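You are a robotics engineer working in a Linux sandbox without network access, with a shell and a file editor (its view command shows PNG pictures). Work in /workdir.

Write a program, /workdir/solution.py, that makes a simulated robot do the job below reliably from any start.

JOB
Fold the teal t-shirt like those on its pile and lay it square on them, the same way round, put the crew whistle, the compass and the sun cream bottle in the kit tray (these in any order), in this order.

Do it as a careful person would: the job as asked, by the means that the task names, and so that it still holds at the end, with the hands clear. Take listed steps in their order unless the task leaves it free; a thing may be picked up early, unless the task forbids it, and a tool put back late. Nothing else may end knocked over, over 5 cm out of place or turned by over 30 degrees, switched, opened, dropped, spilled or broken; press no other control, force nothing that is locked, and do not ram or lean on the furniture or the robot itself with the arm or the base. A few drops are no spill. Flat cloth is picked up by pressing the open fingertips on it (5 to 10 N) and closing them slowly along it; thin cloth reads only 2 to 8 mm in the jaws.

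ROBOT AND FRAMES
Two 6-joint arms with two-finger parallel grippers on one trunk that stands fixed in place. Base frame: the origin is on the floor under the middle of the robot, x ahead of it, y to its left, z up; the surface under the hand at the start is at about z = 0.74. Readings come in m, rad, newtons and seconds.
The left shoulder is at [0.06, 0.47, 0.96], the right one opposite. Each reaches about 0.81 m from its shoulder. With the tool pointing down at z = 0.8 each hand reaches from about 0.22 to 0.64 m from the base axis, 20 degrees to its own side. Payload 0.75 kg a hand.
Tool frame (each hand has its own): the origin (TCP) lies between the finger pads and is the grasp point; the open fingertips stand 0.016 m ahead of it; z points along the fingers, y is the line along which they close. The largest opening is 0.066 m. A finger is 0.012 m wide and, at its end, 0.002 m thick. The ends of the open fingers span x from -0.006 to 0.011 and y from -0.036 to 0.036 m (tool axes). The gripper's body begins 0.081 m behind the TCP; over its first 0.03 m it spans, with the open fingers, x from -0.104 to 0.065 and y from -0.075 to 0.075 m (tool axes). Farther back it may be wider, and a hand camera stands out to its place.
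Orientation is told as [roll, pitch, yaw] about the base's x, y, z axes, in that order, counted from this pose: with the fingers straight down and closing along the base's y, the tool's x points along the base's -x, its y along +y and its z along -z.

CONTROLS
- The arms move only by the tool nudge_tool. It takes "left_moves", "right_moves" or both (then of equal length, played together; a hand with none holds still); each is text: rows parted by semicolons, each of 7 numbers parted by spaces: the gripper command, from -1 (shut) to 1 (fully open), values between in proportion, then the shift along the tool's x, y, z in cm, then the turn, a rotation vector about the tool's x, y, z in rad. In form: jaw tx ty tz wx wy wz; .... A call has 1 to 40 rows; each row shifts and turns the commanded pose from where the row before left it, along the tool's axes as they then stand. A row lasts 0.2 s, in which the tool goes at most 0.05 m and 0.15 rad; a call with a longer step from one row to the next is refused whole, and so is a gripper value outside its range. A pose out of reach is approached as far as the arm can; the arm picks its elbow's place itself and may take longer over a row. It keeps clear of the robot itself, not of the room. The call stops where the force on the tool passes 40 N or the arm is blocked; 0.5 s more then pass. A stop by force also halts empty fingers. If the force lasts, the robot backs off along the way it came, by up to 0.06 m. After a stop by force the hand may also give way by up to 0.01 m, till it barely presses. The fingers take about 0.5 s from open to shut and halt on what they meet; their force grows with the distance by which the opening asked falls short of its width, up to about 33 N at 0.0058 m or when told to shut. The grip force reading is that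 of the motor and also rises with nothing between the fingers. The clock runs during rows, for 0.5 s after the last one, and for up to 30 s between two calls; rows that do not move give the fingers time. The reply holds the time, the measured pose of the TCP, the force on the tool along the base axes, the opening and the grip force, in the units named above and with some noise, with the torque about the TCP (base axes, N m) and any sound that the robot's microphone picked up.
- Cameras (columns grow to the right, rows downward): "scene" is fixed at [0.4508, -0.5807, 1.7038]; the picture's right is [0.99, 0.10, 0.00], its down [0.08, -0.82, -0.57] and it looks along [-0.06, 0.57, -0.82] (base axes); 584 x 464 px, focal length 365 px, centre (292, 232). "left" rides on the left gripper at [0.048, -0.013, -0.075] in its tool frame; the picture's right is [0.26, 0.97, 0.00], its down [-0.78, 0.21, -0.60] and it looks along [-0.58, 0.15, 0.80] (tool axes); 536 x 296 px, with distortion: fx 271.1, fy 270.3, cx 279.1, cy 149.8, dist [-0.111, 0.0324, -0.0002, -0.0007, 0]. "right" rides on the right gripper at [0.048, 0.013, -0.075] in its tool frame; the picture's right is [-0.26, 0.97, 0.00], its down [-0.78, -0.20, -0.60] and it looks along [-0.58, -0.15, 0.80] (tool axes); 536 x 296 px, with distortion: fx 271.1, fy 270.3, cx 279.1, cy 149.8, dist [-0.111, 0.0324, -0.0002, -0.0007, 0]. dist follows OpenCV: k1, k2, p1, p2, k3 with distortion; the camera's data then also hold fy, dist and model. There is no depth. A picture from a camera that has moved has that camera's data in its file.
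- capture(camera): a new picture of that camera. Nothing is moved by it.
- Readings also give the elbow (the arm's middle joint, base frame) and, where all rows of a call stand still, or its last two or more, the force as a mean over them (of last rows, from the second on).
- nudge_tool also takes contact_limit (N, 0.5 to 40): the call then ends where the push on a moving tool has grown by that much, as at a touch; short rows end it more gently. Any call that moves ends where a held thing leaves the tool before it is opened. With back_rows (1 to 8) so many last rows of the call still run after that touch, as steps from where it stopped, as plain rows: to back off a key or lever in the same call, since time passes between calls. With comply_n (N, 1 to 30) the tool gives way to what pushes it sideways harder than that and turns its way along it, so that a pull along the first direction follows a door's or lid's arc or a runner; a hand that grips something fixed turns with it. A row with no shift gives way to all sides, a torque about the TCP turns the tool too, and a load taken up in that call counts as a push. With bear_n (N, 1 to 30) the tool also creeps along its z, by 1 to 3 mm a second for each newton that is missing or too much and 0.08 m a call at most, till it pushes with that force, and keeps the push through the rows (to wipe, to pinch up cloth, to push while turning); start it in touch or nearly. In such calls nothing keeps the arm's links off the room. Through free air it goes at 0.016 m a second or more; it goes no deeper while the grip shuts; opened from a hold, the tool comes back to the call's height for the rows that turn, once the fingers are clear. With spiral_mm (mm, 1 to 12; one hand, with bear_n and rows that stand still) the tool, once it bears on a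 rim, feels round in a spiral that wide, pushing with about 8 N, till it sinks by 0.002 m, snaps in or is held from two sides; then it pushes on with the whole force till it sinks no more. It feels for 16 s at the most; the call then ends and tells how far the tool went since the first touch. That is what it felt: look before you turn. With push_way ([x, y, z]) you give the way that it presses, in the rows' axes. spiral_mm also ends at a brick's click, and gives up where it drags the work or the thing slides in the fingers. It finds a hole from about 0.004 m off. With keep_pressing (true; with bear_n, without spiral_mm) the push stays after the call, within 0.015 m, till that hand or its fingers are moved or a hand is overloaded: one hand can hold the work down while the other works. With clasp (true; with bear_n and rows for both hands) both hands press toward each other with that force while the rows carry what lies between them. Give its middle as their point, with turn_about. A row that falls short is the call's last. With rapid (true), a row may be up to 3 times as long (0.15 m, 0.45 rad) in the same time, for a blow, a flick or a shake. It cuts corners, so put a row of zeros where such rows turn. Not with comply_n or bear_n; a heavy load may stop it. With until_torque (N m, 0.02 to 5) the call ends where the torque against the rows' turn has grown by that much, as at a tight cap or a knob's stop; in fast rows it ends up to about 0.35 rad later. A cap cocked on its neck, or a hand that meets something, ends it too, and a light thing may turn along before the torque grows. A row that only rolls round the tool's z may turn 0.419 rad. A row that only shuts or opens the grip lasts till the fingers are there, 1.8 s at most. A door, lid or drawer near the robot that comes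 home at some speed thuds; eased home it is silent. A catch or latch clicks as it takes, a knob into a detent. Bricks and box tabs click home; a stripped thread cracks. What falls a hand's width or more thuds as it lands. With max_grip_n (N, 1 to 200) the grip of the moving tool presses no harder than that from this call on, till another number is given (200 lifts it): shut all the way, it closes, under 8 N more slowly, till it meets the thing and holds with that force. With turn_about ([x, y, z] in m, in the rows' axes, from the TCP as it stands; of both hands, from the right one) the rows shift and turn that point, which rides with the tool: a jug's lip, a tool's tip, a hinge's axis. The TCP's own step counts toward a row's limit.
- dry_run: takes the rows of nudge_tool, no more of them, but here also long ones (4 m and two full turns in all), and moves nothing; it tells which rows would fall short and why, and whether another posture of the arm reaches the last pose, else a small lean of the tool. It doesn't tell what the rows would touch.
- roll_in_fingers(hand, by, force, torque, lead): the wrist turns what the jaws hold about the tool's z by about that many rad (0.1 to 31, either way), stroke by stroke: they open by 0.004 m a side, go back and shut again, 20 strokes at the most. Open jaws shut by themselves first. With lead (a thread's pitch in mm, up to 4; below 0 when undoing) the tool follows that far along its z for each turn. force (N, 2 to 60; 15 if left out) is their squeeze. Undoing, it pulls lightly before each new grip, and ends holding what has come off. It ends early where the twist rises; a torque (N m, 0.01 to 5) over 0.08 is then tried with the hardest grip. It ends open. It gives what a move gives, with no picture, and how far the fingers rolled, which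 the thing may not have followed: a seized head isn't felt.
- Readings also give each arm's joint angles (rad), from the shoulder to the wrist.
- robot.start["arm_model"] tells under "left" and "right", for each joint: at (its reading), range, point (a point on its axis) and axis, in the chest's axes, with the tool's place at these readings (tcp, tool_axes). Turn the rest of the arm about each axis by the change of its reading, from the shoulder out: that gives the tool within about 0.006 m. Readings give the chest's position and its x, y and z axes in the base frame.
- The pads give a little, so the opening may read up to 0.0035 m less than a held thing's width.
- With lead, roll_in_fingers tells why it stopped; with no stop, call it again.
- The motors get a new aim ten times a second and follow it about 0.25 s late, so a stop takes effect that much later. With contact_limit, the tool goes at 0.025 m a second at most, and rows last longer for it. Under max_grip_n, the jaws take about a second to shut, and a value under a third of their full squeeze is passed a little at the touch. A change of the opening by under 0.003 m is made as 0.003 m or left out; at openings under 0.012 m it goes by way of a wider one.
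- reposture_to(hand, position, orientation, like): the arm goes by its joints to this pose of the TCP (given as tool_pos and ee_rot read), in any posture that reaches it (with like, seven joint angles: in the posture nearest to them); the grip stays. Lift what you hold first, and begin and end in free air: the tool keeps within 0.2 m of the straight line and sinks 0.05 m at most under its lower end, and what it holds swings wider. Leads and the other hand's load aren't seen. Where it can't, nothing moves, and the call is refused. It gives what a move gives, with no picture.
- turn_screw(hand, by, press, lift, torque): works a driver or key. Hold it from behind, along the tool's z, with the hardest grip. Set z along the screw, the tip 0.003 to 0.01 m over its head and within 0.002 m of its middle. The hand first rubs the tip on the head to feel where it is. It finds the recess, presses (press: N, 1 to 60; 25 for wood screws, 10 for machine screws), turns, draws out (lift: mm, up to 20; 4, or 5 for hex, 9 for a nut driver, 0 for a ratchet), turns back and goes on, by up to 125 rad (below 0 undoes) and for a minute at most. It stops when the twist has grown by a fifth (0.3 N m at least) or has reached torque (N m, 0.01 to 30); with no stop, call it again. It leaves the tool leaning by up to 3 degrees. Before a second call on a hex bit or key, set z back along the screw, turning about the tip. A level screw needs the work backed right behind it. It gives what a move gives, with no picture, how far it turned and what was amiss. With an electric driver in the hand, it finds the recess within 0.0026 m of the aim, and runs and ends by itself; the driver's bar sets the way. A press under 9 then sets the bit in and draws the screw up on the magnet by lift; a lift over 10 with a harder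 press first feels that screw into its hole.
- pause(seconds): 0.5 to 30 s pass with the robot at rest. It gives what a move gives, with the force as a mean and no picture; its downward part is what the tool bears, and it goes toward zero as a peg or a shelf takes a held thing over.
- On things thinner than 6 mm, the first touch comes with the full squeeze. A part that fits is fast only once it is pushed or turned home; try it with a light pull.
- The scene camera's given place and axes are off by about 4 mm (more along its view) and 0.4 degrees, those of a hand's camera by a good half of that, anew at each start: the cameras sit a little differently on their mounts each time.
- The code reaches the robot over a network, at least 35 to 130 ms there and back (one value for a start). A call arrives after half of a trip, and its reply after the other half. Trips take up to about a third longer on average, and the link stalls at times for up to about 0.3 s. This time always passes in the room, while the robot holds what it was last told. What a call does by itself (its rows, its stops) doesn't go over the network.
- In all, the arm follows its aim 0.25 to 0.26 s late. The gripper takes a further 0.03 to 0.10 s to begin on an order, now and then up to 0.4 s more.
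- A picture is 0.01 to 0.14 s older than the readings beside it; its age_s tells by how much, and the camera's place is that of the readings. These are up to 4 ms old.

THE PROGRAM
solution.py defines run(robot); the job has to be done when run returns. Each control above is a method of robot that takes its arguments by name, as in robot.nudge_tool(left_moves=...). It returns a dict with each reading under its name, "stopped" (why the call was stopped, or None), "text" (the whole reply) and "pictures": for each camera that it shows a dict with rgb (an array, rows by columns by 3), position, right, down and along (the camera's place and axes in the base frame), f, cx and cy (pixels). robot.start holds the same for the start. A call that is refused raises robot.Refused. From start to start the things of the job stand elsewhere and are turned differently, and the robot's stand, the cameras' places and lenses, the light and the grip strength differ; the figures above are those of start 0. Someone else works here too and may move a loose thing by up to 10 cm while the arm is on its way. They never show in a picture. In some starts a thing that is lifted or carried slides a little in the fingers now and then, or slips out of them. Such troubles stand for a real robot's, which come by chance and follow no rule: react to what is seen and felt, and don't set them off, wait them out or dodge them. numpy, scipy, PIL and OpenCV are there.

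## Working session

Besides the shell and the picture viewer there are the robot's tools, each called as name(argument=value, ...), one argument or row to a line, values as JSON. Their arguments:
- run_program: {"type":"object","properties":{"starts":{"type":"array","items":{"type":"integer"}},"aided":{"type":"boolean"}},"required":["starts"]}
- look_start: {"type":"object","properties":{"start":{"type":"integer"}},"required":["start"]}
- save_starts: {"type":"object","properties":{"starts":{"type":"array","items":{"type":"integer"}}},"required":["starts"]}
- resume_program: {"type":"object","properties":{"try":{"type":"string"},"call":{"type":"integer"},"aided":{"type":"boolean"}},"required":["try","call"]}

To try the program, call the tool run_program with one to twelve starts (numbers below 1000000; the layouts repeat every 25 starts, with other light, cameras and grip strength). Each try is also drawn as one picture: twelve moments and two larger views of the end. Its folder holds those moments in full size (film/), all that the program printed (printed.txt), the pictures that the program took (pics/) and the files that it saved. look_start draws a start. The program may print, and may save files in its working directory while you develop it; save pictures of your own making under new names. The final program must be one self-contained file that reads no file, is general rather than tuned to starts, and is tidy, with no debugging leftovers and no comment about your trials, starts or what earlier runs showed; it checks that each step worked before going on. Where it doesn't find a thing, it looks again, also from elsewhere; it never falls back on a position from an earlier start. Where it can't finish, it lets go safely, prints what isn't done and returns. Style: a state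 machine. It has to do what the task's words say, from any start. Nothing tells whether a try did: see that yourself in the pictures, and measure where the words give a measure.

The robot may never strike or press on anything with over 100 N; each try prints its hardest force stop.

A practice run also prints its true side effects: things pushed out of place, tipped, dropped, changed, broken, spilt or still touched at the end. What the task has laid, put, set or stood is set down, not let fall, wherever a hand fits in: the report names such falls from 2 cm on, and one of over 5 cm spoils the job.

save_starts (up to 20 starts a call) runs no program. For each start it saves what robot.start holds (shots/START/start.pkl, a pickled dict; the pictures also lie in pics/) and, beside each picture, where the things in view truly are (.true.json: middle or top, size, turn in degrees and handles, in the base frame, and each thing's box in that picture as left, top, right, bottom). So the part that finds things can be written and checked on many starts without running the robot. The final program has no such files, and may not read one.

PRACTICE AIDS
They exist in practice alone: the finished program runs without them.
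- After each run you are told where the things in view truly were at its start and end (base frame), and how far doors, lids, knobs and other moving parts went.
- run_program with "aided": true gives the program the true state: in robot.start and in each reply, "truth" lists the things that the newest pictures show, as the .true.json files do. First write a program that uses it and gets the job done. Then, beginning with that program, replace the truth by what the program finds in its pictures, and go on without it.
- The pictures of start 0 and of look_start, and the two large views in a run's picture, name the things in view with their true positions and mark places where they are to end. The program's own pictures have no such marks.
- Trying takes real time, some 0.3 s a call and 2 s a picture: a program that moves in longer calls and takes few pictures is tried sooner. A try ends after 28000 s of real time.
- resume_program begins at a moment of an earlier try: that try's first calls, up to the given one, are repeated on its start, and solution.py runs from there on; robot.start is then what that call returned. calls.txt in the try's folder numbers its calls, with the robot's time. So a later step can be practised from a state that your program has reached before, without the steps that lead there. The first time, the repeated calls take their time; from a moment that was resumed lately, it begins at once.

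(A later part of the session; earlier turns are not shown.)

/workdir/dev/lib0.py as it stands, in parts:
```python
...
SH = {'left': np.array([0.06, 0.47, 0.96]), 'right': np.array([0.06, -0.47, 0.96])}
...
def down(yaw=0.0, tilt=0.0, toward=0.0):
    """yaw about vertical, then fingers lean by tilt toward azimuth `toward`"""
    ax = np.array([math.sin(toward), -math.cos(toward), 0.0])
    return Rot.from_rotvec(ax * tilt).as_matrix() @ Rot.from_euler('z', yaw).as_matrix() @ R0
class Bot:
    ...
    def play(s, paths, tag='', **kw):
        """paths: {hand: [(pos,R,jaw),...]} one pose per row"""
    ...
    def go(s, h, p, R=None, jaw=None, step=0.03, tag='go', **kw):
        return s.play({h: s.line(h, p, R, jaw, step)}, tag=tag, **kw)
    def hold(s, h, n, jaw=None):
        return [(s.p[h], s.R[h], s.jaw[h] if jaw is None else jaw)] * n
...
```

View /workdir/dev/t.png

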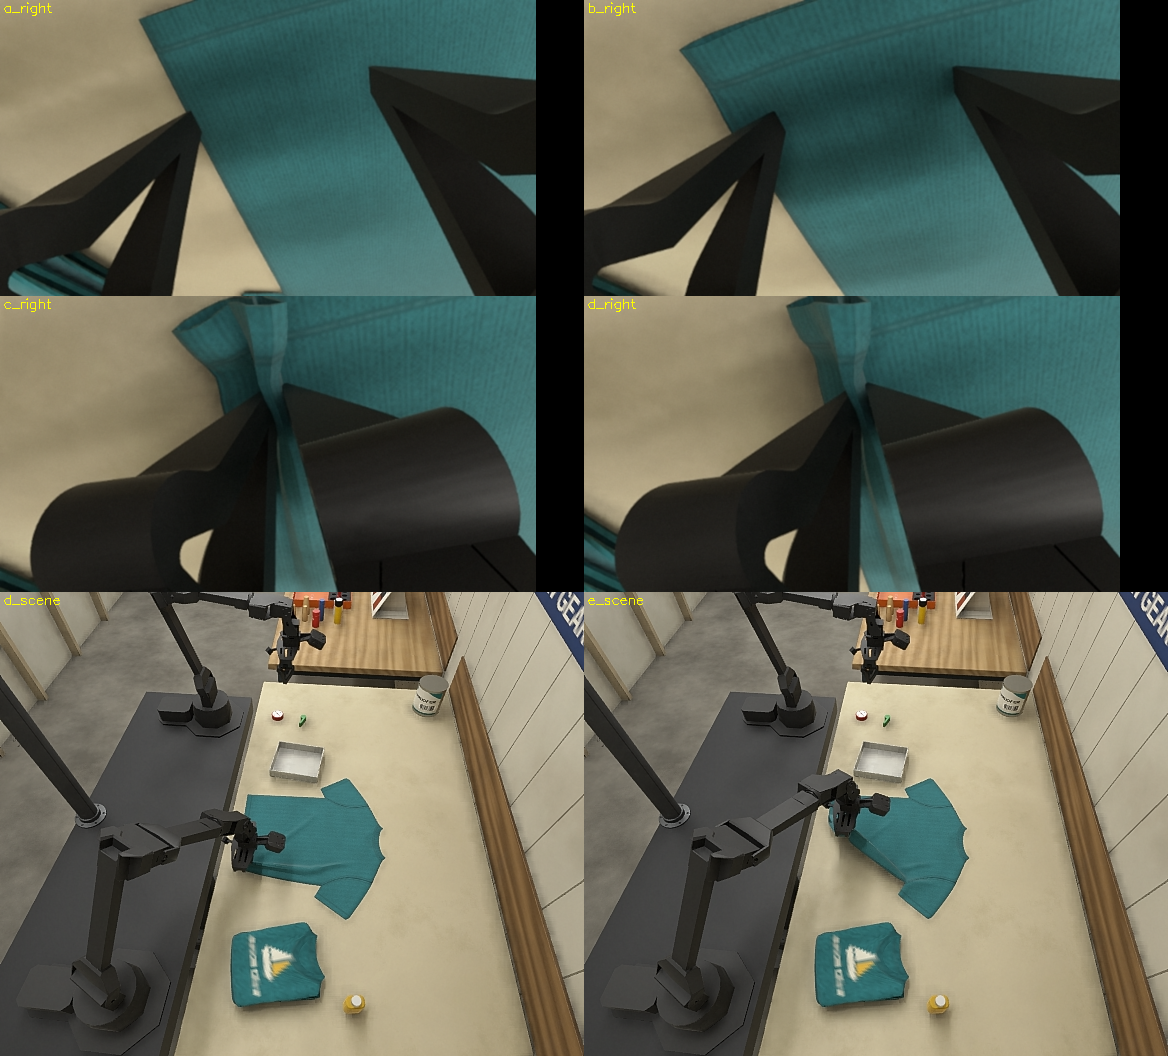

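```bash
cd /workdir; which gcc cc g++ clang tcc; cat > dev/plat.py <<'EOF'
import sys; sys.path.insert(0,'dev')
from rect import *
ims=[]
for s,z in ((13,0.742),(18,0.742),(21,0.742)):
    d=pickle.load(open(f'shots/{s}/start.pkl','rb'))
    cam=d['pictures']['scene']; im=cv2.resize(cam['rgb'],None,fx=2,fy=2,interpolation=cv2.INTER_CUBIC)
    ims.append(im[100:800,0:800])
Image.fromarray(np.hstack(ims[:2])).save('dev/t.png')
# triangulate the platform's front left top corner from hand-picked pixels
def ray(cam,u,v):
    d=cam['along']+cam['right']*(u-cam['cx'])/cam['f']+cam['down']*(v-cam['cy'])/cam['f']; return cam['position'],d/np.linalg.norm(d)
obs={0:(252,105),1:(906-584,73),3:(375,560-464),4:(881-584,547-464),12:(286,541-464),13:(839-584,543-464),17:(1464-1168,1004-928),23:(1445-1168,534-464),2:(1592-1168,380),9:(507,290),22:(990-584,820-464)}
A=np.zeros((3,3));b=np.zeros(3)
for s,(u,v) in obs.items():
    cam=pickle.load(open(f'shots/{s}/start.pkl','rb'))['pictures']['scene']
    o,d=ray(cam,u,v); M=np.eye(3)-np.outer(d,d); A+=M;b+=M@o
print(np.linalg.solve(A,b))
EOF
python3 dev/plat.py
```

```text
[0.18100997 0.59132521 0.84195764]which: no gcc in (/usr/local/sbin:/usr/local/bin:/usr/sbin:/usr/bin:/sbin:/bin)
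which: no cc in (/usr/local/sbin:/usr/local/bin:/usr/sbin:/usr/bin:/sbin:/bin)
which: no g++ in (/usr/local/sbin:/usr/local/bin:/usr/sbin:/usr/bin:/sbin:/bin)
which: no clang in (/usr/local/sbin:/usr/local/bin:/usr/sbin:/usr/bin:/sbin:/bin)
which: no tcc in (/usr/local/sbin:/usr/local/bin:/usr/sbin:/usr/bin:/sbin:/bin)
```

View /workdir/dev/t.png

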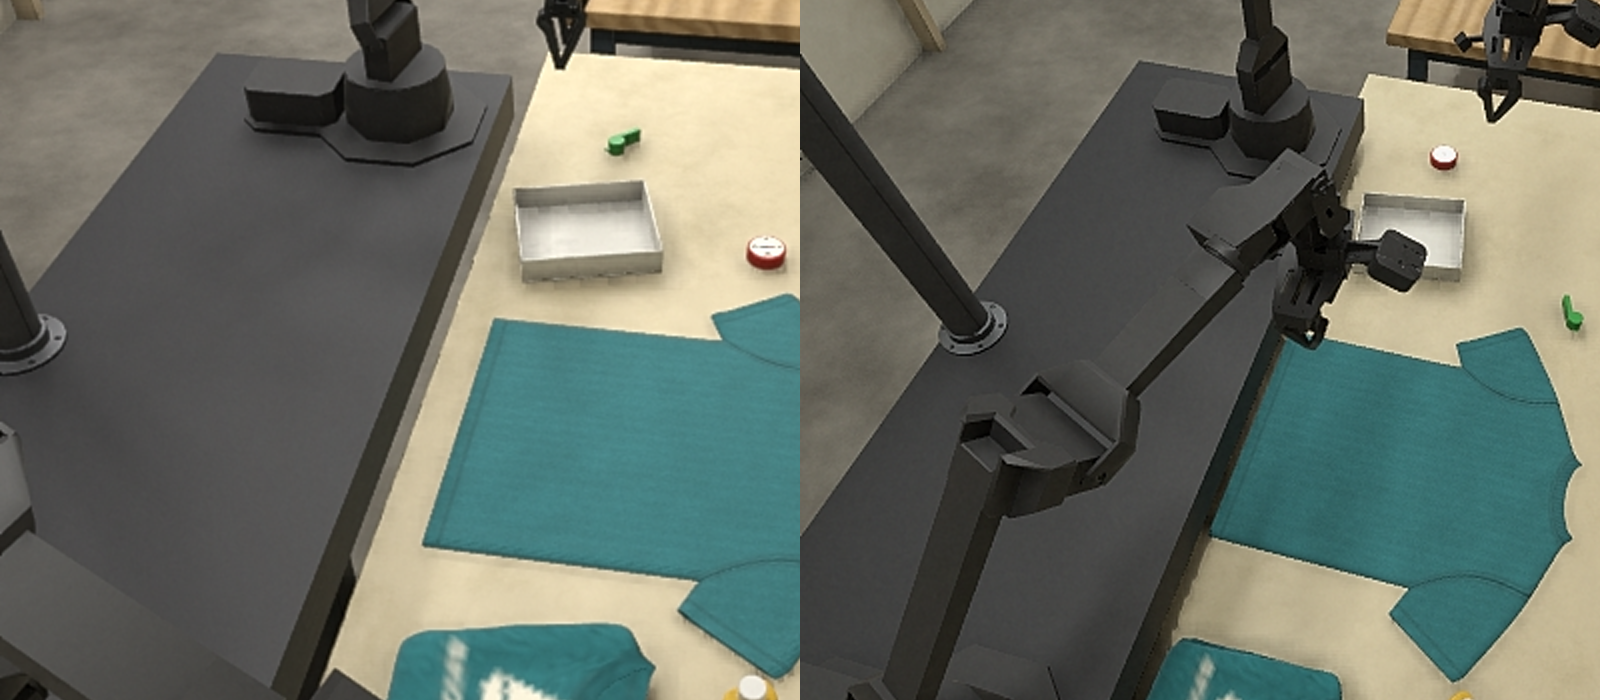

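```bash
cd /workdir; cat >> dev/lib0.py <<'EOF'
def reachable(h, p, R):
    w = np.asarray(p) - 0.2 * R[:, 2] - SH[h]
    d = np.linalg.norm(w)
    if d > 0.596: return False
    a = math.acos(np.clip((0.3059**2 + d*d - 0.09) / (2*0.3059*d), -1, 1))
    return math.asin(w[2]/d) + a > 0.19
def pose(h, p, yaw=0.0, tilt=0.0, az=None):
    p = np.asarray(p, float)
    if az is None: az = math.atan2(p[1]-SH[h][1], p[0]-SH[h][0])
    t = tilt
    while t < 1.15 and not reachable(h, p, down(yaw, t, az)): t += 0.005
    return down(yaw, t, az)
def tilt_of(R): return math.degrees(math.acos(np.clip(-R[2,2],-1,1)))
EOF
cat > dev/e2.py <<'EOF'
def run(robot):
    import os
    t0=time.time(); print('T0',t0)
    b = Bot(robot)
    def probe(h,p,R,tag):
        rows=[]; P,Q=b.p[h],b.R[h]
        for p2,R2 in ((np.array([p[0]+0.03,p[1],0.93]),R),(np.array(p),R)):
            d=Q.T@(p2-P)*100; w=Rot.from_matrix(Q.T@R2).as_rotvec(); P,Q=p2,R2
            rows.append('0 %.3f %.3f %.3f %.4f %.4f %.4f'%(*d,*w))
        o=robot.dry_run(**{h+'_moves':';'.join(rows)})
        print(tag,h,p,'tilt %.0f'%tilt_of(R),'|',o['text'].replace('\n',' / ')[:330])
        return o
    b.go('right',[0.4,-0.4,0.95],down(0),step=0.045)
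    o=probe('left',[0.255,-0.11,0.756],pose('left',[0.255,-0.11,0.756]),'hem'); print(o.keys())
    for x in (0.245,0.235,0.22,0.2):
        probe('left',[x,-0.11,0.756],pose('left',[x,-0.11,0.756]),'hem')
    for x in (0.255,0.235,0.2):
        probe('left',[x,-0.11,0.756],pose('left',[x,-0.11,0.756],yaw=-3.1),'hem180')
    for x in (0.255,0.235,0.22,0.2):
        probe('left',[x,0.11,0.756],down(-1.57),'hem90')
    for t in (0.2,0.4,0.6):
        probe('left',[0.195,0.11,0.756],down(0,t,math.pi),'hem back')
    for y in (0.0,0.05,0.08,0.1):
        probe('right',[0.555,y,0.775],pose('right',[0.555,y,0.775]),'sleeve')
    print('real',time.time()-t0)
    # tracking
    for p in ([0.55,-0.2,0.85],[0.55,-0.2,0.80],[0.55,-0.2,0.85],[0.35,-0.3,0.85],[0.35,-0.3,0.82],[0.4,-0.3,0.82],[0.4,-0.25,0.82],[0.4,-0.3,0.82],[0.4,-0.3,0.85],[0.55,0.0,0.85],[0.55,0.03,0.80],[0.3,-0.05,0.85],[0.3,-0.05,0.80]):
        b.go('right',p,pose('right',p)); print(b.last['right_joint angles'])
        b.play({'right':b.hold('right',3)},'hold'); print(b.last['right_joint angles'],b.last['right_mean force'])
    print('real',time.time()-t0, 'T1',time.time())
EOF
cat dev/lib0.py dev/e2.py > solution.py
```

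```text
(no output)
```

run_program(
  starts=[13,4,23,17,12,3],
)

```text
start 13: the program ran to its end; ended at 36 s after 46 calls; force stops 0; side effects: none; picture: runs/004_start13/film.png
truly, at the start (base frame, m): teal t-shirt middle [0.461, 0.05, 0.742], its own corners (two of the hem, then the upper outer ends) [[0.23, -0.117, 0.742], [0.23, 0.216, 0.742], [0.576, 0.302, 0.743], [0.576, -0.202, 0.743]], the middle of its top edge [0.664, 0.05, 0.742], 100% lying open; crew whistle middle [0.334, 0.594, 0.75], turned 42.0 degrees; kit tray top [0.311, 0.379, 0.744], turned -75.0 degrees; compass middle [0.535, 0.376, 0.749], turned -84.0 degrees; sun cream bottle middle [0.542, -0.271, 0.783], turned 34.0 degrees; kit tray middle [0.311, 0.379, 0.757], turned -75.0 degrees; folded teal t-shirt middle [0.364, -0.298, 0.771], turned -81.0 degrees; folded teal t-shirt middle [0.364, -0.29, 0.75], turned -84.0 degrees
truly, at the end (base frame, m): teal t-shirt middle [0.46, 0.049, 0.742], its own corners (two of the hem, then the upper outer ends) [[0.229, -0.117, 0.742], [0.23, 0.217, 0.742], [0.578, 0.299, 0.742], [0.575, -0.201, 0.742]], the middle of its top edge [0.658, 0.045, 0.742], 100% lying open; crew whistle middle [0.334, 0.594, 0.75], turned 42.0 degrees; kit tray top [0.311, 0.379, 0.744], turned -75.0 degrees; compass middle [0.535, 0.376, 0.749], turned -84.0 degrees; sun cream bottle middle [0.539, -0.273, 0.783], turned 37.0 degrees; kit tray middle [0.311, 0.379, 0.757], turned -75.0 degrees; folded teal t-shirt middle [0.364, -0.29, 0.75], turned -84.0 degrees; folded teal t-shirt middle [0.364, -0.298, 0.771], turned -81.0 degrees
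67, 0.578] [-4.59, -3.27, 0.66]
go           t=20.5 r pos=[ 0.3982 -0.3016  0.8104] err=[-1.8 -1.6 -9.6] rerr=[-1.2  0.9  0.1] F=[5.0, 3.0, -2.0] gap=0.0659 ff=0.1 stop=None
[0.468, 0.375, 0.0, 1.958, -0.014, 0.833, 0.475]
hold         t=21.7 r pos=[ 0.3984 -0.3024  0.8107] err=[-1.6 -2.4 -9.3] rerr=[-1.1  0.9  0.1] F=[4.2, 2.8, -2.0] gap=0.0659 ff=0.0 stop=None
[0.466, 0.375, 0.0, 1.958, -0.014, 0.831, 0.473] [4.98, 2.71, -2.31]
go           t=22.6 r pos=[ 0.3958 -0.3038  0.8369] err=[ -4.2  -3.8 -13.1] rerr=[-1.3  1.1  0.1] F=[-0.3, 0.2, -4.1] gap=0.0659 ff=0.1 stop=None
[0.466, 0.312, 0.0, 1.948, -0.014, 0.909, 0.473]
hold         t=23.8 r pos=[ 0.3959 -0.3038  0.8377] err=[ -4.1  -3.8 -12.3] rerr=[-1.3  1.1  0.1] F=[-0.3, 0.0, -3.7] gap=0.0659 ff=0.1 stop=None
[0.466, 0.311, 0.0, 1.948, -0.014, 0.911, 0.473] [-0.14, 0.06, -4.11]
go           t=26.7 r pos=[ 0.5526 -0.0031  0.8478] err=[ 2.6 -3.1 -2.2] rerr=[-0.9 -0.1 -0.1] F=[-8.5, -8.0, 0.2] gap=0.0659 ff=0.0 stop=None
[0.763, 1.086, 0.0, 0.55, -0.014, 1.061, 0.764]
hold         t=27.9 r pos=[ 0.5534 -0.0022  0.8475] err=[ 3.4 -2.2 -2.5] rerr=[-0.9 -0.3 -0.2] F=[-4.0, -4.7, 0.6] gap=0.0659 ff=0.2 stop=None
[0.763, 1.094, 0.0, 0.534, -0.014, 1.065, 0.764] [-5.16, -5.5, 0.64]
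go           t=28.8 r pos=[0.5529 0.0251 0.7984] err=[ 2.9 -4.9 -1.6] rerr=[-1.3 -0.2 -0.1] F=[-2.9, -2.6, 1.1] gap=0.0659 ff=0.0 stop=None
[0.791, 1.187, 0.0, 0.541, -0.017, 0.878, 0.794]
hold         t=30.0 r pos=[0.553  0.0255 0.7971] err=[ 3.  -4.5 -2.9] rerr=[-1.3 -0.2 -0.1] F=[-3.2, -3.2, 2.8] gap=0.0659 ff=0.1 stop=None
[0.792, 1.189, 0.0, 0.541, -0.017, 0.874, 0.796] [-3.49, -3.64, 1.78]
go           t=32.4 r pos=[ 0.3026 -0.0554  0.8309] err=[  2.6  -5.4 -19.1] rerr=[-2.2  0.  -0. ] F=[3.8, 6.6, -2.1] gap=0.0659 ff=0.1 stop=None
[1.049, 0.616, 0.0, 1.442, -0.019, 1.117, 1.058]
hold         t=33.5 r pos=[ 0.3011 -0.0567  0.8309] err=[  1.1  -6.7 -19.1] rerr=[-2.4  0.3 -0.1] F=[3.7, 7.0, -2.1] gap=0.0659 ff=0.0 stop=None
[1.051, 0.613, 0.0, 1.447, -0.017, 1.121, 1.058] [3.94, 6.68, -2.5]
go           t=34.5 r pos=[ 0.303  -0.0518  0.802 ] err=[ 3.  -1.8  2. ] rerr=[-0.6 -0.7 -0. ] F=[0.1, -0.4, 0.9] gap=0.0659 ff=0.1 stop=None
[1.051, 0.656, 0.0, 1.475, -0.017, 1.012, 1.058]
hold         t=35.6 r pos=[ 0.3032 -0.0515  0.8008] err=[ 3.2 -1.5  0.8] rerr=[-0.5 -0.7 -0. ] F=[0.0, 0.7, 2.6] gap=0.0659 ff=0.0 stop=None
[1.051, 0.658, 0.0, 1.477, -0.017, 1.011, 1.058] [0.63, 0.79, 2.24]
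real 52.280895709991455 T1 1798164100.9650555

start 4: the program ran to its end; ended at 39 s after 46 calls; force stops 0; side effects: none; picture: runs/004_start4/film.png
truly, at the start (base frame, m): teal t-shirt middle [0.461, 0.05, 0.742], its own corners (two of the hem, then the upper outer ends) [[0.229, -0.117, 0.742], [0.23, 0.216, 0.742], [0.576, 0.302, 0.743], [0.576, -0.203, 0.743]], the middle of its top edge [0.664, 0.05, 0.742], 100% lying open; crew whistle middle [0.497, 0.569, 0.75], turned -150.0 degrees; kit tray top [0.394, 0.371, 0.744], turned -74.0 degrees; compass middle [0.239, 0.449, 0.749], turned 18.0 degrees; sun cream bottle middle [0.566, -0.258, 0.783], turned 113.0 degrees; kit tray middle [0.394, 0.371, 0.757], turned -74.0 degrees; folded teal t-shirt middle [0.353, -0.288, 0.771], turned -89.0 degrees; folded teal t-shirt middle [0.351, -0.285, 0.75], turned -91.0 degrees
truly, at the end (base frame, m): teal t-shirt middle [0.461, 0.05, 0.742], its own corners (two of the hem, then the upper outer ends) [[0.229, -0.117, 0.742], [0.23, 0.216, 0.742], [0.576, 0.302, 0.743], [0.576, -0.203, 0.743]], the middle of its top edge [0.664, 0.05, 0.742], 100% lying open; crew whistle middle [0.497, 0.569, 0.75], turned -150.0 degrees; kit tray top [0.394, 0.371, 0.744], turned -74.0 degrees; compass middle [0.239, 0.449, 0.749], turned 18.0 degrees; sun cream bottle middle [0.565, -0.259, 0.783], turned 114.0 degrees; folded teal t-shirt middle [0.351, -0.285, 0.75], turned -91.0 degrees; folded teal t-shirt middle [0.353, -0.288, 0.771], turned -89.0 degrees; kit tray middle [0.394, 0.371, 0.757], turned -74.0 degrees
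 ff=0.0 stop=None
[0.572, 0.396, 0.0, 1.864, 0.023, 0.874, 0.557] [-5.0, -3.74, 0.5]
go           t=23.7 r pos=[ 0.3984 -0.2973  0.8146] err=[-1.6  2.7 -5.4] rerr=[0.4 1.3 0.1] F=[5.7, 3.3, -2.1] gap=0.066 ff=0.0 stop=None
[0.464, 0.368, 0.0, 1.951, 0.023, 0.84, 0.445]
hold         t=24.9 r pos=[ 0.3981 -0.298   0.8148] err=[-1.9  2.  -5.2] rerr=[0.4 1.3 0.1] F=[5.5, 4.1, -2.1] gap=0.066 ff=0.1 stop=None
[0.463, 0.367, 0.0, 1.953, 0.023, 0.84, 0.445] [5.52, 3.08, -2.0]
go           t=25.9 r pos=[ 0.3948 -0.2998  0.8402] err=[-5.2  0.2 -9.8] rerr=[0.3 1.7 0.1] F=[-0.3, -0.6, -4.5] gap=0.066 ff=0.0 stop=None
[0.461, 0.305, 0.0, 1.944, 0.023, 0.916, 0.443]
hold         t=27.1 r pos=[ 0.3954 -0.2995  0.841 ] err=[-4.6  0.5 -9. ] rerr=[0.3 1.6 0.1] F=[-0.7, 0.8, -4.0] gap=0.066 ff=0.0 stop=None
[0.461, 0.305, 0.0, 1.943, 0.023, 0.918, 0.443] [-1.17, -0.29, -4.13]
go           t=30.1 r pos=[0.5475 0.0002 0.855 ] err=[-2.5  0.2  5. ] rerr=[ 0.7  0.3 -0.2] F=[-10.2, -9.1, -0.3] gap=0.066 ff=0.1 stop=None
[0.764, 1.049, 0.0, 0.602, 0.012, 1.033, 0.766]
hold         t=31.4 r pos=[0.548  0.0012 0.855 ] err=[-2.   1.2  5. ] rerr=[ 0.7  0.2 -0.2] F=[-10.3, -10.8, 0.0] gap=0.066 ff=0.1 stop=None
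[0.764, 1.054, 0.0, 0.592, 0.012, 1.035, 0.766] [-10.67, -10.39, -0.3]
go           t=32.4 r pos=[0.5483 0.0285 0.8039] err=[-1.7 -1.5  3.9] rerr=[-0.1  0.8  0.1] F=[-9.3, -10.5, 1.0] gap=0.066 ff=0.2 stop=None
[0.792, 1.166, 0.0, 0.565, 0.012, 0.871, 0.787]
hold         t=33.6 r pos=[0.5483 0.03   0.8039] err=[-1.7  0.   3.9] rerr=[ 0.1  0.5 -0. ] F=[-4.9, -6.4, 1.4] gap=0.066 ff=0.0 stop=None
[0.794, 1.169, 0.0, 0.562, 0.01, 0.867, 0.792] [-6.66, -6.9, 1.42]
go           t=36.0 r pos=[ 0.3027 -0.0498  0.8407] err=[ 2.7  0.2 -9.3] rerr=[-0.3  0.2  0. ] F=[2.8, 6.8, -1.9] gap=0.066 ff=0.0 stop=None
[1.047, 0.599, 0.0, 1.435, 0.002, 1.115, 1.045]
hold         t=37.2 r pos=[ 0.3014 -0.0507  0.8411] err=[ 1.4 -0.7 -8.9] rerr=[-0.5  0.3  0. ] F=[4.6, 5.8, -2.0] gap=0.066 ff=0.0 stop=None
[1.049, 0.595, 0.0, 1.44, 0.002, 1.117, 1.047] [4.2, 6.83, -2.17]
go           t=38.2 r pos=[ 0.3016 -0.0473  0.8104] err=[ 1.6  2.7 10.4] rerr=[ 1.  -0.5  0. ] F=[1.9, 1.7, 2.0] gap=0.066 ff=0.0 stop=None
[1.051, 0.639, 0.0, 1.477, 0.002, 1.007, 1.049]
hold         t=39.4 r pos=[ 0.301  -0.0479  0.8084] err=[1.  2.1 8.4] rerr=[ 0.9 -0.4  0. ] F=[1.1, 1.8, 1.8] gap=0.066 ff=0.0 stop=None
[1.051, 0.641, 0.0, 1.482, 0.002, 1.004, 1.049] [1.35, 1.87, 2.02]
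real 48.807618379592896 T1 1798164097.7808983

start 23: the program ran to its end; ended at 38 s after 46 calls; force stops 0; side effects: none; picture: runs/004_start23/film.png
truly, at the start (base frame, m): teal t-shirt middle [0.461, 0.05, 0.742], its own corners (two of the hem, then the upper outer ends) [[0.23, -0.117, 0.742], [0.23, 0.216, 0.742], [0.576, 0.302, 0.743], [0.576, -0.202, 0.743]], the middle of its top edge [0.664, 0.05, 0.742], 100% lying open; crew whistle middle [0.407, 0.545, 0.75], turned 62.0 degrees; kit tray top [0.547, 0.456, 0.744], turned -11.0 degrees; compass middle [0.262, 0.3, 0.749], turned -105.0 degrees; sun cream bottle middle [0.513, -0.271, 0.783], turned -86.0 degrees; folded teal t-shirt middle [0.331, -0.296, 0.771], turned -90.0 degrees; folded teal t-shirt middle [0.33, -0.293, 0.75], turned -93.0 degrees; kit tray middle [0.547, 0.456, 0.757], turned -11.0 degrees
truly, at the end (base frame, m): teal t-shirt middle [0.46, 0.049, 0.742], its own corners (two of the hem, then the upper outer ends) [[0.229, -0.117, 0.742], [0.23, 0.217, 0.742], [0.577, 0.3, 0.742], [0.576, -0.202, 0.743]], the middle of its top edge [0.66, 0.046, 0.742], 100% lying open; crew whistle middle [0.407, 0.545, 0.75], turned 62.0 degrees; kit tray top [0.547, 0.456, 0.744], turned -11.0 degrees; compass middle [0.262, 0.3, 0.749], turned -105.0 degrees; sun cream bottle middle [0.483, -0.299, 0.772], turned -85.0 degrees; folded teal t-shirt middle [0.33, -0.293, 0.75], turned -93.0 degrees; folded teal t-shirt middle [0.331, -0.296, 0.771], turned -90.0 degrees; kit tray middle [0.547, 0.456, 0.757], turned -11.0 degrees
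81, 0.579] [-4.94, -3.61, 0.48]
go           t=22.1 r pos=[ 0.4009 -0.3021  0.8101] err=[ 0.9 -2.1 -9.9] rerr=[-1.4  1.1  0. ] F=[5.4, 2.8, -2.4] gap=0.0661 ff=0.1 stop=None
[0.464, 0.384, 0.0, 1.944, -0.017, 0.841, 0.475]
hold         t=23.3 r pos=[ 0.4005 -0.3026  0.8101] err=[ 0.5 -2.6 -9.9] rerr=[-1.4  1.1  0. ] F=[6.4, 3.1, -1.8] gap=0.0661 ff=0.1 stop=None
[0.464, 0.382, 0.0, 1.948, -0.017, 0.841, 0.475] [5.59, 3.38, -2.23]
go           t=24.3 r pos=[ 0.3966 -0.3054  0.8371] err=[ -3.4  -5.4 -12.9] rerr=[-1.6  1.4  0.1] F=[-0.9, 0.2, -4.1] gap=0.0661 ff=0.1 stop=None
[0.463, 0.314, 0.0, 1.943, -0.017, 0.92, 0.469]
hold         t=25.5 r pos=[ 0.3968 -0.3057  0.838 ] err=[ -3.2  -5.7 -12. ] rerr=[-1.6  1.4  0.1] F=[-0.2, 0.3, -4.0] gap=0.0661 ff=0.2 stop=None
[0.461, 0.312, 0.0, 1.943, -0.017, 0.922, 0.469] [-0.2, 0.16, -4.27]
go           t=28.5 r pos=[ 0.5505 -0.0032  0.8451] err=[ 0.5 -3.2 -4.9] rerr=[-1.3  0.   0.2] F=[-8.6, -8.4, 0.7] gap=0.0661 ff=0.0 stop=None
[0.764, 1.087, 0.0, 0.553, -0.014, 1.065, 0.761]
hold         t=29.7 r pos=[ 0.5516 -0.0022  0.845 ] err=[ 1.6 -2.2 -5. ] rerr=[-1.2  0.   0.1] F=[-9.6, -9.8, 0.0] gap=0.0661 ff=0.0 stop=None
[0.764, 1.096, 0.0, 0.534, -0.014, 1.072, 0.761] [-10.03, -10.04, -0.05]
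go           t=30.7 r pos=[0.5495 0.0261 0.7933] err=[-0.5 -3.9 -6.7] rerr=[-1.8  0.3  0.2] F=[-10.2, -8.7, 1.5] gap=0.0661 ff=0.1 stop=None
[0.796, 1.196, 0.0, 0.536, -0.017, 0.887, 0.792]
hold         t=31.9 r pos=[0.55   0.0268 0.7929] err=[ 0.  -3.2 -7.1] rerr=[-1.7  0.2  0.3] F=[-8.4, -9.6, 2.5] gap=0.0661 ff=0.1 stop=None
[0.796, 1.201, 0.0, 0.531, -0.017, 0.885, 0.792] [-8.91, -9.4, 1.95]
go           t=34.3 r pos=[ 0.3022 -0.0541  0.8287] err=[  2.2  -4.1 -21.3] rerr=[-2.2 -0.   0.2] F=[4.1, 6.3, -2.9] gap=0.0661 ff=0.0 stop=None
[1.051, 0.621, 0.0, 1.438, -0.021, 1.115, 1.058]
hold         t=35.5 r pos=[ 0.3013 -0.0551  0.8291] err=[  1.3  -5.1 -20.9] rerr=[-2.3  0.1  0.2] F=[2.8, 6.6, -2.5] gap=0.0661 ff=0.1 stop=None
[1.052, 0.618, 0.0, 1.443, -0.019, 1.117, 1.058] [4.14, 6.67, -2.47]
go           t=36.5 r pos=[ 0.3019 -0.0533  0.7996] err=[ 1.9 -3.3 -0.4] rerr=[-0.6 -0.8  0.3] F=[0.8, 2.4, 2.0] gap=0.0661 ff=0.1 stop=None
[1.052, 0.656, 0.0, 1.487, -0.019, 1.002, 1.058]
hold         t=37.7 r pos=[ 0.3018 -0.0536  0.7982] err=[ 1.8 -3.6 -1.8] rerr=[-0.7 -0.8  0.3] F=[0.9, 0.2, 2.0] gap=0.0661 ff=0.1 stop=None
[1.052, 0.658, 0.0, 1.487, -0.019, 1.0, 1.058] [0.15, 0.7, 2.14]
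real 55.273725509643555 T1 1798164104.9272895

start 17: the program ran to its end; ended at 37 s after 46 calls; force stops 0; side effects: none; picture: runs/004_start17/film.png
truly, at the start (base frame, m): teal t-shirt middle [0.461, 0.05, 0.742], its own corners (two of the hem, then the upper outer ends) [[0.23, -0.117, 0.742], [0.23, 0.216, 0.742], [0.576, 0.302, 0.743], [0.576, -0.202, 0.743]], the middle of its top edge [0.664, 0.05, 0.742], 100% lying open; crew whistle middle [0.526, 0.451, 0.75], turned 164.0 degrees; kit tray top [0.316, 0.355, 0.744], turned -83.0 degrees; compass middle [0.292, 0.576, 0.749], turned -165.0 degrees; sun cream bottle middle [0.54, -0.305, 0.783], turned -29.0 degrees; kit tray middle [0.316, 0.355, 0.757], turned -83.0 degrees; folded teal t-shirt middle [0.348, -0.291, 0.771], turned -93.0 degrees; folded teal t-shirt middle [0.347, -0.29, 0.75], turned -95.0 degrees
truly, at the end (base frame, m): teal t-shirt middle [0.46, 0.049, 0.742], its own corners (two of the hem, then the upper outer ends) [[0.229, -0.117, 0.742], [0.23, 0.217, 0.742], [0.578, 0.3, 0.742], [0.575, -0.201, 0.742]], the middle of its top edge [0.658, 0.046, 0.742], 100% lying open; crew whistle middle [0.526, 0.451, 0.75], turned 164.0 degrees; kit tray top [0.316, 0.355, 0.744], turned -83.0 degrees; compass middle [0.292, 0.576, 0.749], turned -165.0 degrees; sun cream bottle middle [0.54, -0.305, 0.783], turned -29.0 degrees; folded teal t-shirt middle [0.347, -0.29, 0.75], turned -95.0 degrees; folded teal t-shirt middle [0.348, -0.291, 0.771], turned -93.0 degrees; kit tray middle [0.316, 0.355, 0.757], turned -83.0 degrees
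, 0.873, 0.579] [-5.0, -3.81, 0.5]
go           t=21.8 r pos=[ 0.3988 -0.3023  0.8127] err=[-1.2 -2.3 -7.3] rerr=[-1.3  0.8  0. ] F=[5.6, 2.4, -2.4] gap=0.0659 ff=0.1 stop=None
[0.468, 0.37, 0.0, 1.957, -0.017, 0.838, 0.476]
hold         t=22.9 r pos=[ 0.3981 -0.3029  0.8129] err=[-1.9 -2.9 -7.1] rerr=[-1.3  0.8  0.1] F=[5.3, 3.4, -1.8] gap=0.0659 ff=0.0 stop=None
[0.466, 0.368, 0.0, 1.958, -0.017, 0.838, 0.476] [5.19, 3.16, -2.27]
go           t=23.9 r pos=[ 0.3955 -0.3046  0.8381] err=[ -4.5  -4.6 -11.9] rerr=[-1.5  1.1  0.1] F=[-0.6, -1.6, -4.0] gap=0.0659 ff=0.2 stop=None
[0.466, 0.307, 0.0, 1.95, -0.017, 0.915, 0.475]
hold         t=25.1 r pos=[ 0.3955 -0.3045  0.8388] err=[ -4.5  -4.5 -11.2] rerr=[-1.5  1.1  0.1] F=[-0.5, 0.1, -3.6] gap=0.0659 ff=0.1 stop=None
[0.466, 0.307, 0.0, 1.948, -0.017, 0.916, 0.475] [-0.64, 0.06, -4.01]
go           t=28.2 r pos=[ 0.5507 -0.0046  0.8437] err=[ 0.7 -4.6 -6.3] rerr=[-1.2 -0.  -0. ] F=[-10.3, -9.7, 0.4] gap=0.0659 ff=0.1 stop=None
[0.763, 1.073, 0.0, 0.586, -0.014, 1.04, 0.763]
hold         t=29.4 r pos=[ 0.5507 -0.0046  0.8427] err=[ 0.7 -4.6 -7.3] rerr=[-1.2 -0.  -0. ] F=[-5.4, -5.5, 0.6] gap=0.0659 ff=0.1 stop=None
[0.763, 1.075, 0.0, 0.585, -0.014, 1.04, 0.763] [-7.85, -7.58, 0.14]
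go           t=30.4 r pos=[0.5486 0.0216 0.7918] err=[-1.4 -8.4 -8.2] rerr=[-1.9  0.4  0.1] F=[-9.0, -9.9, 0.9] gap=0.0659 ff=0.1 stop=None
[0.792, 1.168, 0.0, 0.597, -0.017, 0.855, 0.792]
hold         t=31.5 r pos=[0.5489 0.0222 0.792 ] err=[-1.1 -7.8 -8. ] rerr=[-1.7  0.2  0.1] F=[-8.7, -8.9, 2.3] gap=0.0659 ff=0.0 stop=None
[0.792, 1.169, 0.0, 0.595, -0.017, 0.852, 0.792] [-8.57, -9.09, 1.66]
go           t=33.9 r pos=[ 0.3021 -0.0553  0.8303] err=[  2.1  -5.3 -19.7] rerr=[-2.3 -0.3  0.2] F=[3.5, 7.1, -1.9] gap=0.0659 ff=0.0 stop=None
[1.052, 0.614, 0.0, 1.445, -0.026, 1.115, 1.059]
hold         t=35.1 r pos=[ 0.3014 -0.0565  0.8304] err=[  1.4  -6.5 -19.6] rerr=[-2.5 -0.2  0.2] F=[3.5, 6.4, -2.3] gap=0.0659 ff=0.0 stop=None
[1.052, 0.613, 0.0, 1.447, -0.026, 1.117, 1.059] [4.09, 6.77, -2.38]
go           t=36.1 r pos=[ 0.303  -0.0525  0.799 ] err=[ 3.  -2.5 -1. ] rerr=[-0.9 -1.   0.3] F=[1.8, 2.0, 1.6] gap=0.0659 ff=0.0 stop=None
[1.052, 0.661, 0.0, 1.478, -0.026, 1.009, 1.061]
hold         t=37.3 r pos=[ 0.3027 -0.0532  0.7977] err=[ 2.7 -3.2 -2.3] rerr=[-1.  -0.9  0.3] F=[0.2, 1.9, 2.1] gap=0.0659 ff=0.0 stop=None
[1.052, 0.663, 0.0, 1.48, -0.026, 1.005, 1.061] [0.8, 2.03, 2.07]
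real 55.48594927787781 T1 1798164104.4598188

start 12: the program ran to its end; ended at 36 s after 46 calls; force stops 0; side effects: none; picture: runs/004_start12/film.png
truly, at the start (base frame, m): teal t-shirt middle [0.461, 0.05, 0.742], its own corners (two of the hem, then the upper outer ends) [[0.229, -0.117, 0.742], [0.23, 0.216, 0.742], [0.576, 0.302, 0.743], [0.576, -0.203, 0.743]], the middle of its top edge [0.664, 0.05, 0.742], 100% lying open; crew whistle middle [0.47, 0.489, 0.75], turned 68.0 degrees; kit tray top [0.333, 0.372, 0.744], turned -15.0 degrees; compass middle [0.325, 0.584, 0.749], turned -53.0 degrees; sun cream bottle middle [0.564, -0.266, 0.783], turned -154.0 degrees; kit tray middle [0.333, 0.372, 0.757], turned -15.0 degrees; folded teal t-shirt middle [0.345, -0.293, 0.771], turned -90.0 degrees; folded teal t-shirt middle [0.344, -0.291, 0.75], turned -93.0 degrees
truly, at the end (base frame, m): teal t-shirt middle [0.46, 0.049, 0.742], its own corners (two of the hem, then the upper outer ends) [[0.229, -0.117, 0.742], [0.23, 0.216, 0.742], [0.578, 0.3, 0.742], [0.575, -0.201, 0.743]], the middle of its top edge [0.659, 0.046, 0.742], 100% lying open; crew whistle middle [0.47, 0.489, 0.75], turned 68.0 degrees; kit tray top [0.333, 0.372, 0.744], turned -15.0 degrees; compass middle [0.325, 0.584, 0.749], turned -53.0 degrees; sun cream bottle middle [0.563, -0.267, 0.783], turned -152.0 degrees; folded teal t-shirt middle [0.344, -0.291, 0.75], turned -93.0 degrees; folded teal t-shirt middle [0.345, -0.293, 0.771], turned -90.0 degrees; kit tray middle [0.333, 0.372, 0.757], turned -15.0 degrees
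0.873, 0.583] [-5.0, -3.76, 0.73]
go           t=20.5 r pos=[ 0.3998 -0.2999  0.8108] err=[-0.2  0.1 -9.2] rerr=[-1.2  0.8  0. ] F=[5.7, 2.6, -2.6] gap=0.0659 ff=0.1 stop=None
[0.469, 0.38, 0.0, 1.948, -0.016, 0.836, 0.48]
hold         t=21.7 r pos=[ 0.3995 -0.3006  0.8111] err=[-0.5 -0.6 -8.9] rerr=[-1.2  0.8  0. ] F=[5.9, 2.4, -2.6] gap=0.0659 ff=0.0 stop=None
[0.468, 0.379, 0.0, 1.951, -0.016, 0.836, 0.478] [5.4, 3.21, -2.32]
go           t=22.6 r pos=[ 0.3956 -0.304   0.8367] err=[ -4.4  -4.  -13.3] rerr=[-1.4  1.2  0. ] F=[-1.4, 0.1, -3.4] gap=0.0659 ff=0.1 stop=None
[0.466, 0.312, 0.0, 1.948, -0.016, 0.913, 0.475]
hold         t=23.8 r pos=[ 0.396  -0.3041  0.8377] err=[ -4.   -4.1 -12.3] rerr=[-1.4  1.2  0. ] F=[0.7, -0.2, -3.4] gap=0.0659 ff=0.1 stop=None
[0.466, 0.311, 0.0, 1.946, -0.016, 0.915, 0.475] [-0.47, 0.37, -3.91]
go           t=26.8 r pos=[ 0.5526 -0.0065  0.8439] err=[ 2.6 -6.5 -6.1] rerr=[-1.3 -0.1  0. ] F=[-10.4, -10.3, -0.3] gap=0.0659 ff=0.1 stop=None
[0.759, 1.077, 0.0, 0.578, -0.016, 1.047, 0.757]
hold         t=28.0 r pos=[ 0.5529 -0.006   0.8442] err=[ 2.9 -6.  -5.8] rerr=[-1.3 -0.1  0. ] F=[-9.9, -9.4, -0.5] gap=0.0659 ff=0.0 stop=None
[0.759, 1.08, 0.0, 0.571, -0.016, 1.051, 0.757] [-10.39, -10.41, 0.22]
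go           t=29.1 r pos=[0.5539 0.0222 0.7928] err=[ 3.9 -7.8 -7.2] rerr=[-1.1 -0.2  0. ] F=[-1.7, -2.0, 1.2] gap=0.0659 ff=0.1 stop=None
[0.787, 1.178, 0.0, 0.579, -0.014, 0.845, 0.787]
hold         t=30.3 r pos=[0.5538 0.0223 0.7927] err=[ 3.8 -7.7 -7.3] rerr=[-1.1 -0.2 -0.1] F=[-5.6, -6.9, 0.7] gap=0.0659 ff=0.1 stop=None
[0.787, 1.178, 0.0, 0.579, -0.014, 0.846, 0.789] [-6.54, -7.11, 1.24]
go           t=32.7 r pos=[ 0.3054 -0.0523  0.8276] err=[  5.4  -2.3 -22.4] rerr=[-2.2 -0.1 -0.2] F=[5.1, 6.6, -3.0] gap=0.0659 ff=0.1 stop=None
[1.049, 0.632, 0.0, 1.422, -0.023, 1.119, 1.061]
hold         t=33.8 r pos=[ 0.3043 -0.0533  0.8274] err=[  4.3  -3.3 -22.6] rerr=[-2.3 -0.1 -0.2] F=[4.3, 6.2, -2.2] gap=0.0659 ff=0.0 stop=None
[1.049, 0.63, 0.0, 1.428, -0.023, 1.119, 1.061] [4.33, 6.74, -2.43]
go           t=34.8 r pos=[ 0.306  -0.0491  0.8005] err=[6.  0.9 0.5] rerr=[-0.6 -1.  -0.1] F=[1.1, 1.9, 1.7] gap=0.0659 ff=0.1 stop=None
[1.049, 0.668, 0.0, 1.457, -0.023, 1.016, 1.063]
hold         t=35.9 r pos=[ 0.3059 -0.0493  0.7998] err=[ 5.9  0.7 -0.2] rerr=[-0.6 -0.9 -0.1] F=[-0.2, 2.4, 0.5] gap=0.0659 ff=0.1 stop=None
[1.049, 0.67, 0.0, 1.459, -0.023, 1.014, 1.063] [0.77, 1.65, 1.93]
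real 53.65815711021423 T1 1798164103.795041

start 3: the program ran to its end; ended at 37 s after 46 calls; force stops 0; side effects: none; picture: runs/004_start3/film.png
truly, at the start (base frame, m): teal t-shirt middle [0.461, 0.05, 0.742], its own corners (two of the hem, then the upper outer ends) [[0.229, -0.117, 0.742], [0.23, 0.216, 0.742], [0.576, 0.302, 0.743], [0.576, -0.203, 0.743]], the middle of its top edge [0.664, 0.05, 0.742], 100% lying open; crew whistle middle [0.507, 0.326, 0.75], turned 82.0 degrees; kit tray top [0.343, 0.382, 0.744], turned -59.0 degrees; compass middle [0.321, 0.531, 0.749], turned 176.0 degrees; sun cream bottle middle [0.547, -0.288, 0.783], turned -130.0 degrees; kit tray middle [0.343, 0.382, 0.757], turned -59.0 degrees; folded teal t-shirt middle [0.346, -0.318, 0.771], turned -88.0 degrees; folded teal t-shirt middle [0.345, -0.315, 0.75], turned -91.0 degrees
truly, at the end (base frame, m): teal t-shirt middle [0.459, 0.049, 0.742], its own corners (two of the hem, then the upper outer ends) [[0.229, -0.117, 0.742], [0.23, 0.216, 0.742], [0.579, 0.298, 0.742], [0.574, -0.201, 0.742]], the middle of its top edge [0.657, 0.045, 0.742], 100% lying open; crew whistle middle [0.507, 0.326, 0.75], turned 82.0 degrees; kit tray top [0.343, 0.382, 0.744], turned -59.0 degrees; compass middle [0.321, 0.531, 0.749], turned 176.0 degrees; sun cream bottle middle [0.547, -0.288, 0.783], turned -130.0 degrees; kit tray middle [0.343, 0.382, 0.757], turned -59.0 degrees; folded teal t-shirt middle [0.345, -0.315, 0.75], turned -91.0 degrees; folded teal t-shirt middle [0.346, -0.318, 0.771], turned -88.0 degrees
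0.578] [-5.24, -3.33, 0.64]
go           t=21.2 r pos=[ 0.3997 -0.3021  0.8107] err=[-0.3 -2.1 -9.3] rerr=[-1.3  0.9  0.1] F=[5.4, 2.7, -2.1] gap=0.0659 ff=0.0 stop=None
[0.466, 0.379, 0.0, 1.951, -0.017, 0.838, 0.475]
hold         t=22.4 r pos=[ 0.3993 -0.3027  0.8107] err=[-0.7 -2.7 -9.3] rerr=[-1.3  1.   0.1] F=[4.7, 3.1, -2.4] gap=0.0659 ff=0.0 stop=None
[0.464, 0.377, 0.0, 1.953, -0.017, 0.838, 0.473] [5.3, 3.18, -2.31]
go           t=23.3 r pos=[ 0.3958 -0.3047  0.8369] err=[ -4.2  -4.7 -13.1] rerr=[-1.6  1.3  0.1] F=[-1.1, -0.2, -3.9] gap=0.0659 ff=0.1 stop=None
[0.464, 0.314, 0.0, 1.946, -0.017, 0.916, 0.473]
hold         t=24.5 r pos=[ 0.3962 -0.3046  0.8378] err=[ -3.8  -4.6 -12.2] rerr=[-1.6  1.3  0.1] F=[-1.3, -1.0, -3.3] gap=0.0659 ff=0.1 stop=None
[0.464, 0.312, 0.0, 1.943, -0.017, 0.92, 0.473] [-0.82, -0.24, -3.67]
go           t=27.5 r pos=[ 0.5508 -0.0051  0.8443] err=[ 0.8 -5.1 -5.7] rerr=[-1.4  0.1 -0.1] F=[-9.6, -8.1, 0.3] gap=0.0659 ff=0.1 stop=None
[0.763, 1.079, 0.0, 0.572, -0.016, 1.054, 0.764]
hold         t=28.6 r pos=[ 0.5508 -0.0049  0.843 ] err=[ 0.8 -4.9 -7. ] rerr=[-1.4  0.2 -0.1] F=[-9.5, -9.9, -0.2] gap=0.0659 ff=0.1 stop=None
[0.763, 1.082, 0.0, 0.571, -0.017, 1.054, 0.766] [-9.84, -9.54, 0.25]
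go           t=29.6 r pos=[0.5505 0.0238 0.7926] err=[ 0.5 -6.2 -7.4] rerr=[-2.   0.4  0.3] F=[-9.1, -10.4, 1.7] gap=0.0659 ff=0.0 stop=None
[0.792, 1.194, 0.0, 0.541, -0.016, 0.887, 0.787]
hold         t=30.8 r pos=[0.551  0.0243 0.7923] err=[ 1.  -5.7 -7.7] rerr=[-1.9  0.2  0.4] F=[-8.7, -9.1, 1.7] gap=0.0659 ff=0.1 stop=None
[0.792, 1.197, 0.0, 0.538, -0.016, 0.883, 0.787] [-9.05, -9.73, 1.75]
go           t=33.2 r pos=[ 0.3029 -0.0545  0.8295] err=[  2.9  -4.5 -20.5] rerr=[-2.2 -0.2  0.2] F=[4.3, 7.0, -2.7] gap=0.0659 ff=0.0 stop=None
[1.051, 0.618, 0.0, 1.44, -0.024, 1.114, 1.058]
hold         t=34.3 r pos=[ 0.302  -0.0553  0.83  ] err=[  2.   -5.3 -20. ] rerr=[-2.3 -0.1  0.2] F=[4.4, 6.4, -2.8] gap=0.0659 ff=0.0 stop=None
[1.052, 0.616, 0.0, 1.443, -0.024, 1.117, 1.059] [4.26, 6.78, -2.22]
go           t=35.3 r pos=[ 0.3036 -0.0517  0.7997] err=[ 3.6 -1.7 -0.3] rerr=[-0.6 -1.   0.3] F=[0.4, 1.8, 2.0] gap=0.0659 ff=0.0 stop=None
[1.052, 0.661, 0.0, 1.477, -0.024, 1.005, 1.059]
hold         t=36.5 r pos=[ 0.3035 -0.0517  0.7984] err=[ 3.5 -1.7 -1.6] rerr=[-0.7 -1.   0.3] F=[0.6, 1.1, 1.9] gap=0.0659 ff=0.0 stop=None
[1.052, 0.663, 0.0, 1.478, -0.024, 1.004, 1.059] [0.87, 1.74, 2.18]
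real 53.765430212020874 T1 1798164103.9785922
```

```bash
cd /workdir; head -24 runs/004_start13/printed.txt | cut -c1-420
```

```text
T0 1798164048.684159
go           t=1.4 r pos=[ 0.3988 -0.4042  0.9414] err=[-1.2 -4.2 -8.6] rerr=[-0.4  1.2  0. ] F=[2.4, 0.5, -2.2] gap=0.0659 ff=0.0 stop=None
hem left [0.255, -0.11, 0.756] tilt 5 | left hand would fall short: row 1, 2 (row 1: the arm is stretched; short by 0.025 m and 0.0 rad; another posture of the arm reaches the last pose)
dict_keys(['stopped', 'text', 'left hand would fall short', 'pictures'])
hem left [0.245, -0.11, 0.756] tilt 4 | left hand would fall short: row 1, 2 (row 1: the arm is stretched; short by 0.026 m and 0.0 rad; another posture of the arm reaches the last pose)
hem left [0.235, -0.11, 0.756] tilt 3 | left hand would fall short: row 1, 2 (row 1: the arm is stretched; short by 0.025 m and 0.0 rad; no clear posture reaches the last pose from here; it does with the tool turned by [-0.367, 0.367, -0.035] rad about the base axes)
hem left [0.22, -0.11, 0.756] tilt 2 | left hand would fall short: row 1, 2 (row 1: the arm is stretched; short by 0.024 m and 0.0 rad; no clear posture reaches the last pose from here; it does with the tool turned by [-0.367, 0.367, -0.017] rad about the base axes)
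hem left [0.2, -0.11, 0.756] tilt 1 | left hand would fall short: row 1, 2 (row 1: the arm is stretched; short by 0.023 m and 0.0 rad; no clear posture reaches the last pose from here; it does with the tool turned by [-0.367, 0.367, -0.017] rad about the base axes)
hem180 left [0.255, -0.11, 0.756] tilt 5 | left hand would fall short: row 1, 2 (row 1: the arm is stretched; short by 0.024 m and 0.14 rad; another posture of the arm reaches the last pose)
hem180 left [0.235, -0.11, 0.756] tilt 3 | left hand would fall short: row 1, 2 (row 1: the arm is stretched; short by 0.024 m and 0.14 rad; another posture of the arm reaches the last pose)
hem180 left [0.2, -0.11, 0.756] tilt 1 | left hand would fall short: row 1, 2 (row 1: the arm is stretched; short by 0.022 m and 0.122 rad; no clear posture reaches the last pose from here; it does with the tool turned by [-0.384, 0.349, -0.017] rad about the base axes)
hem90 left [0.255, 0.11, 0.756] tilt 0 | every row is in reach
hem90 left [0.235, 0.11, 0.756] tilt 0 | left hand would fall short: row 2 (row 2: the arm would meet the robot's body; short by 0.01 m and 0.0 rad; no clear posture reaches the last pose from here; it does with the tool turned by [0.0, 0.262, 0.0] rad about the base axes)
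hem90 left [0.22, 0.11, 0.756] tilt 0 | left hand would fall short: row 2 (row 2: the arm would meet the robot's body; short by 0.05 m and 0.0 rad; no clear posture reaches the last pose from here; it does with the tool turned by [0.0, 0.524, 0.0] rad about the base axes)
hem90 left [0.2, 0.11, 0.756] tilt 0 | left hand would fall short: row 2 (row 2: the arm would meet the robot's body; short by 0.081 m and 0.0 rad; no clear posture reaches the last pose from here)
hem back left [0.195, 0.11, 0.756] tilt 11 | every row is in reach
hem back left [0.195, 0.11, 0.756] tilt 23 | every row is in reach
hem back left [0.195, 0.11, 0.756] tilt 34 | every row is in reach
sleeve right [0.555, 0.0, 0.775] tilt 27 | right hand would fall short: row 1, 2 (row 1: the arm is stretched; short by 0.041 m and 0.035 rad; another posture of the arm reaches the last pose)
sleeve right [0.555, 0.05, 0.775] tilt 42 | right hand would fall short: row 1, 2 (row 1: joint 2 at its end (1 is at the shoulder); short by 0.021 m and 0.035 rad; another posture of the arm reaches the last pose)
sleeve right [0.555, 0.08, 0.775] tilt 66 | right hand would fall short: row 2 (row 2: the arm can't take that pose from this posture; short by 0.073 m and 0.0 rad; another posture of the arm reaches the last pose)
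sleeve right [0.555, 0.1, 0.775] tilt 66 | right hand would fall short: row 2 (row 2: joint 2 at its end (1 is at the shoulder); short by 0.021 m and 0.0 rad; no clear posture reaches the last pose from here)
real 6.7948899269104
go           t=4.6 r pos=[ 0.5519 -0.205   0.8504] err=[ 1.9 -5.   0.4] rerr=[-0.5 -0.2  0.1] F=[-8.5, -4.5, -0.1] gap=0.0659 ff=0.0 stop=None
```

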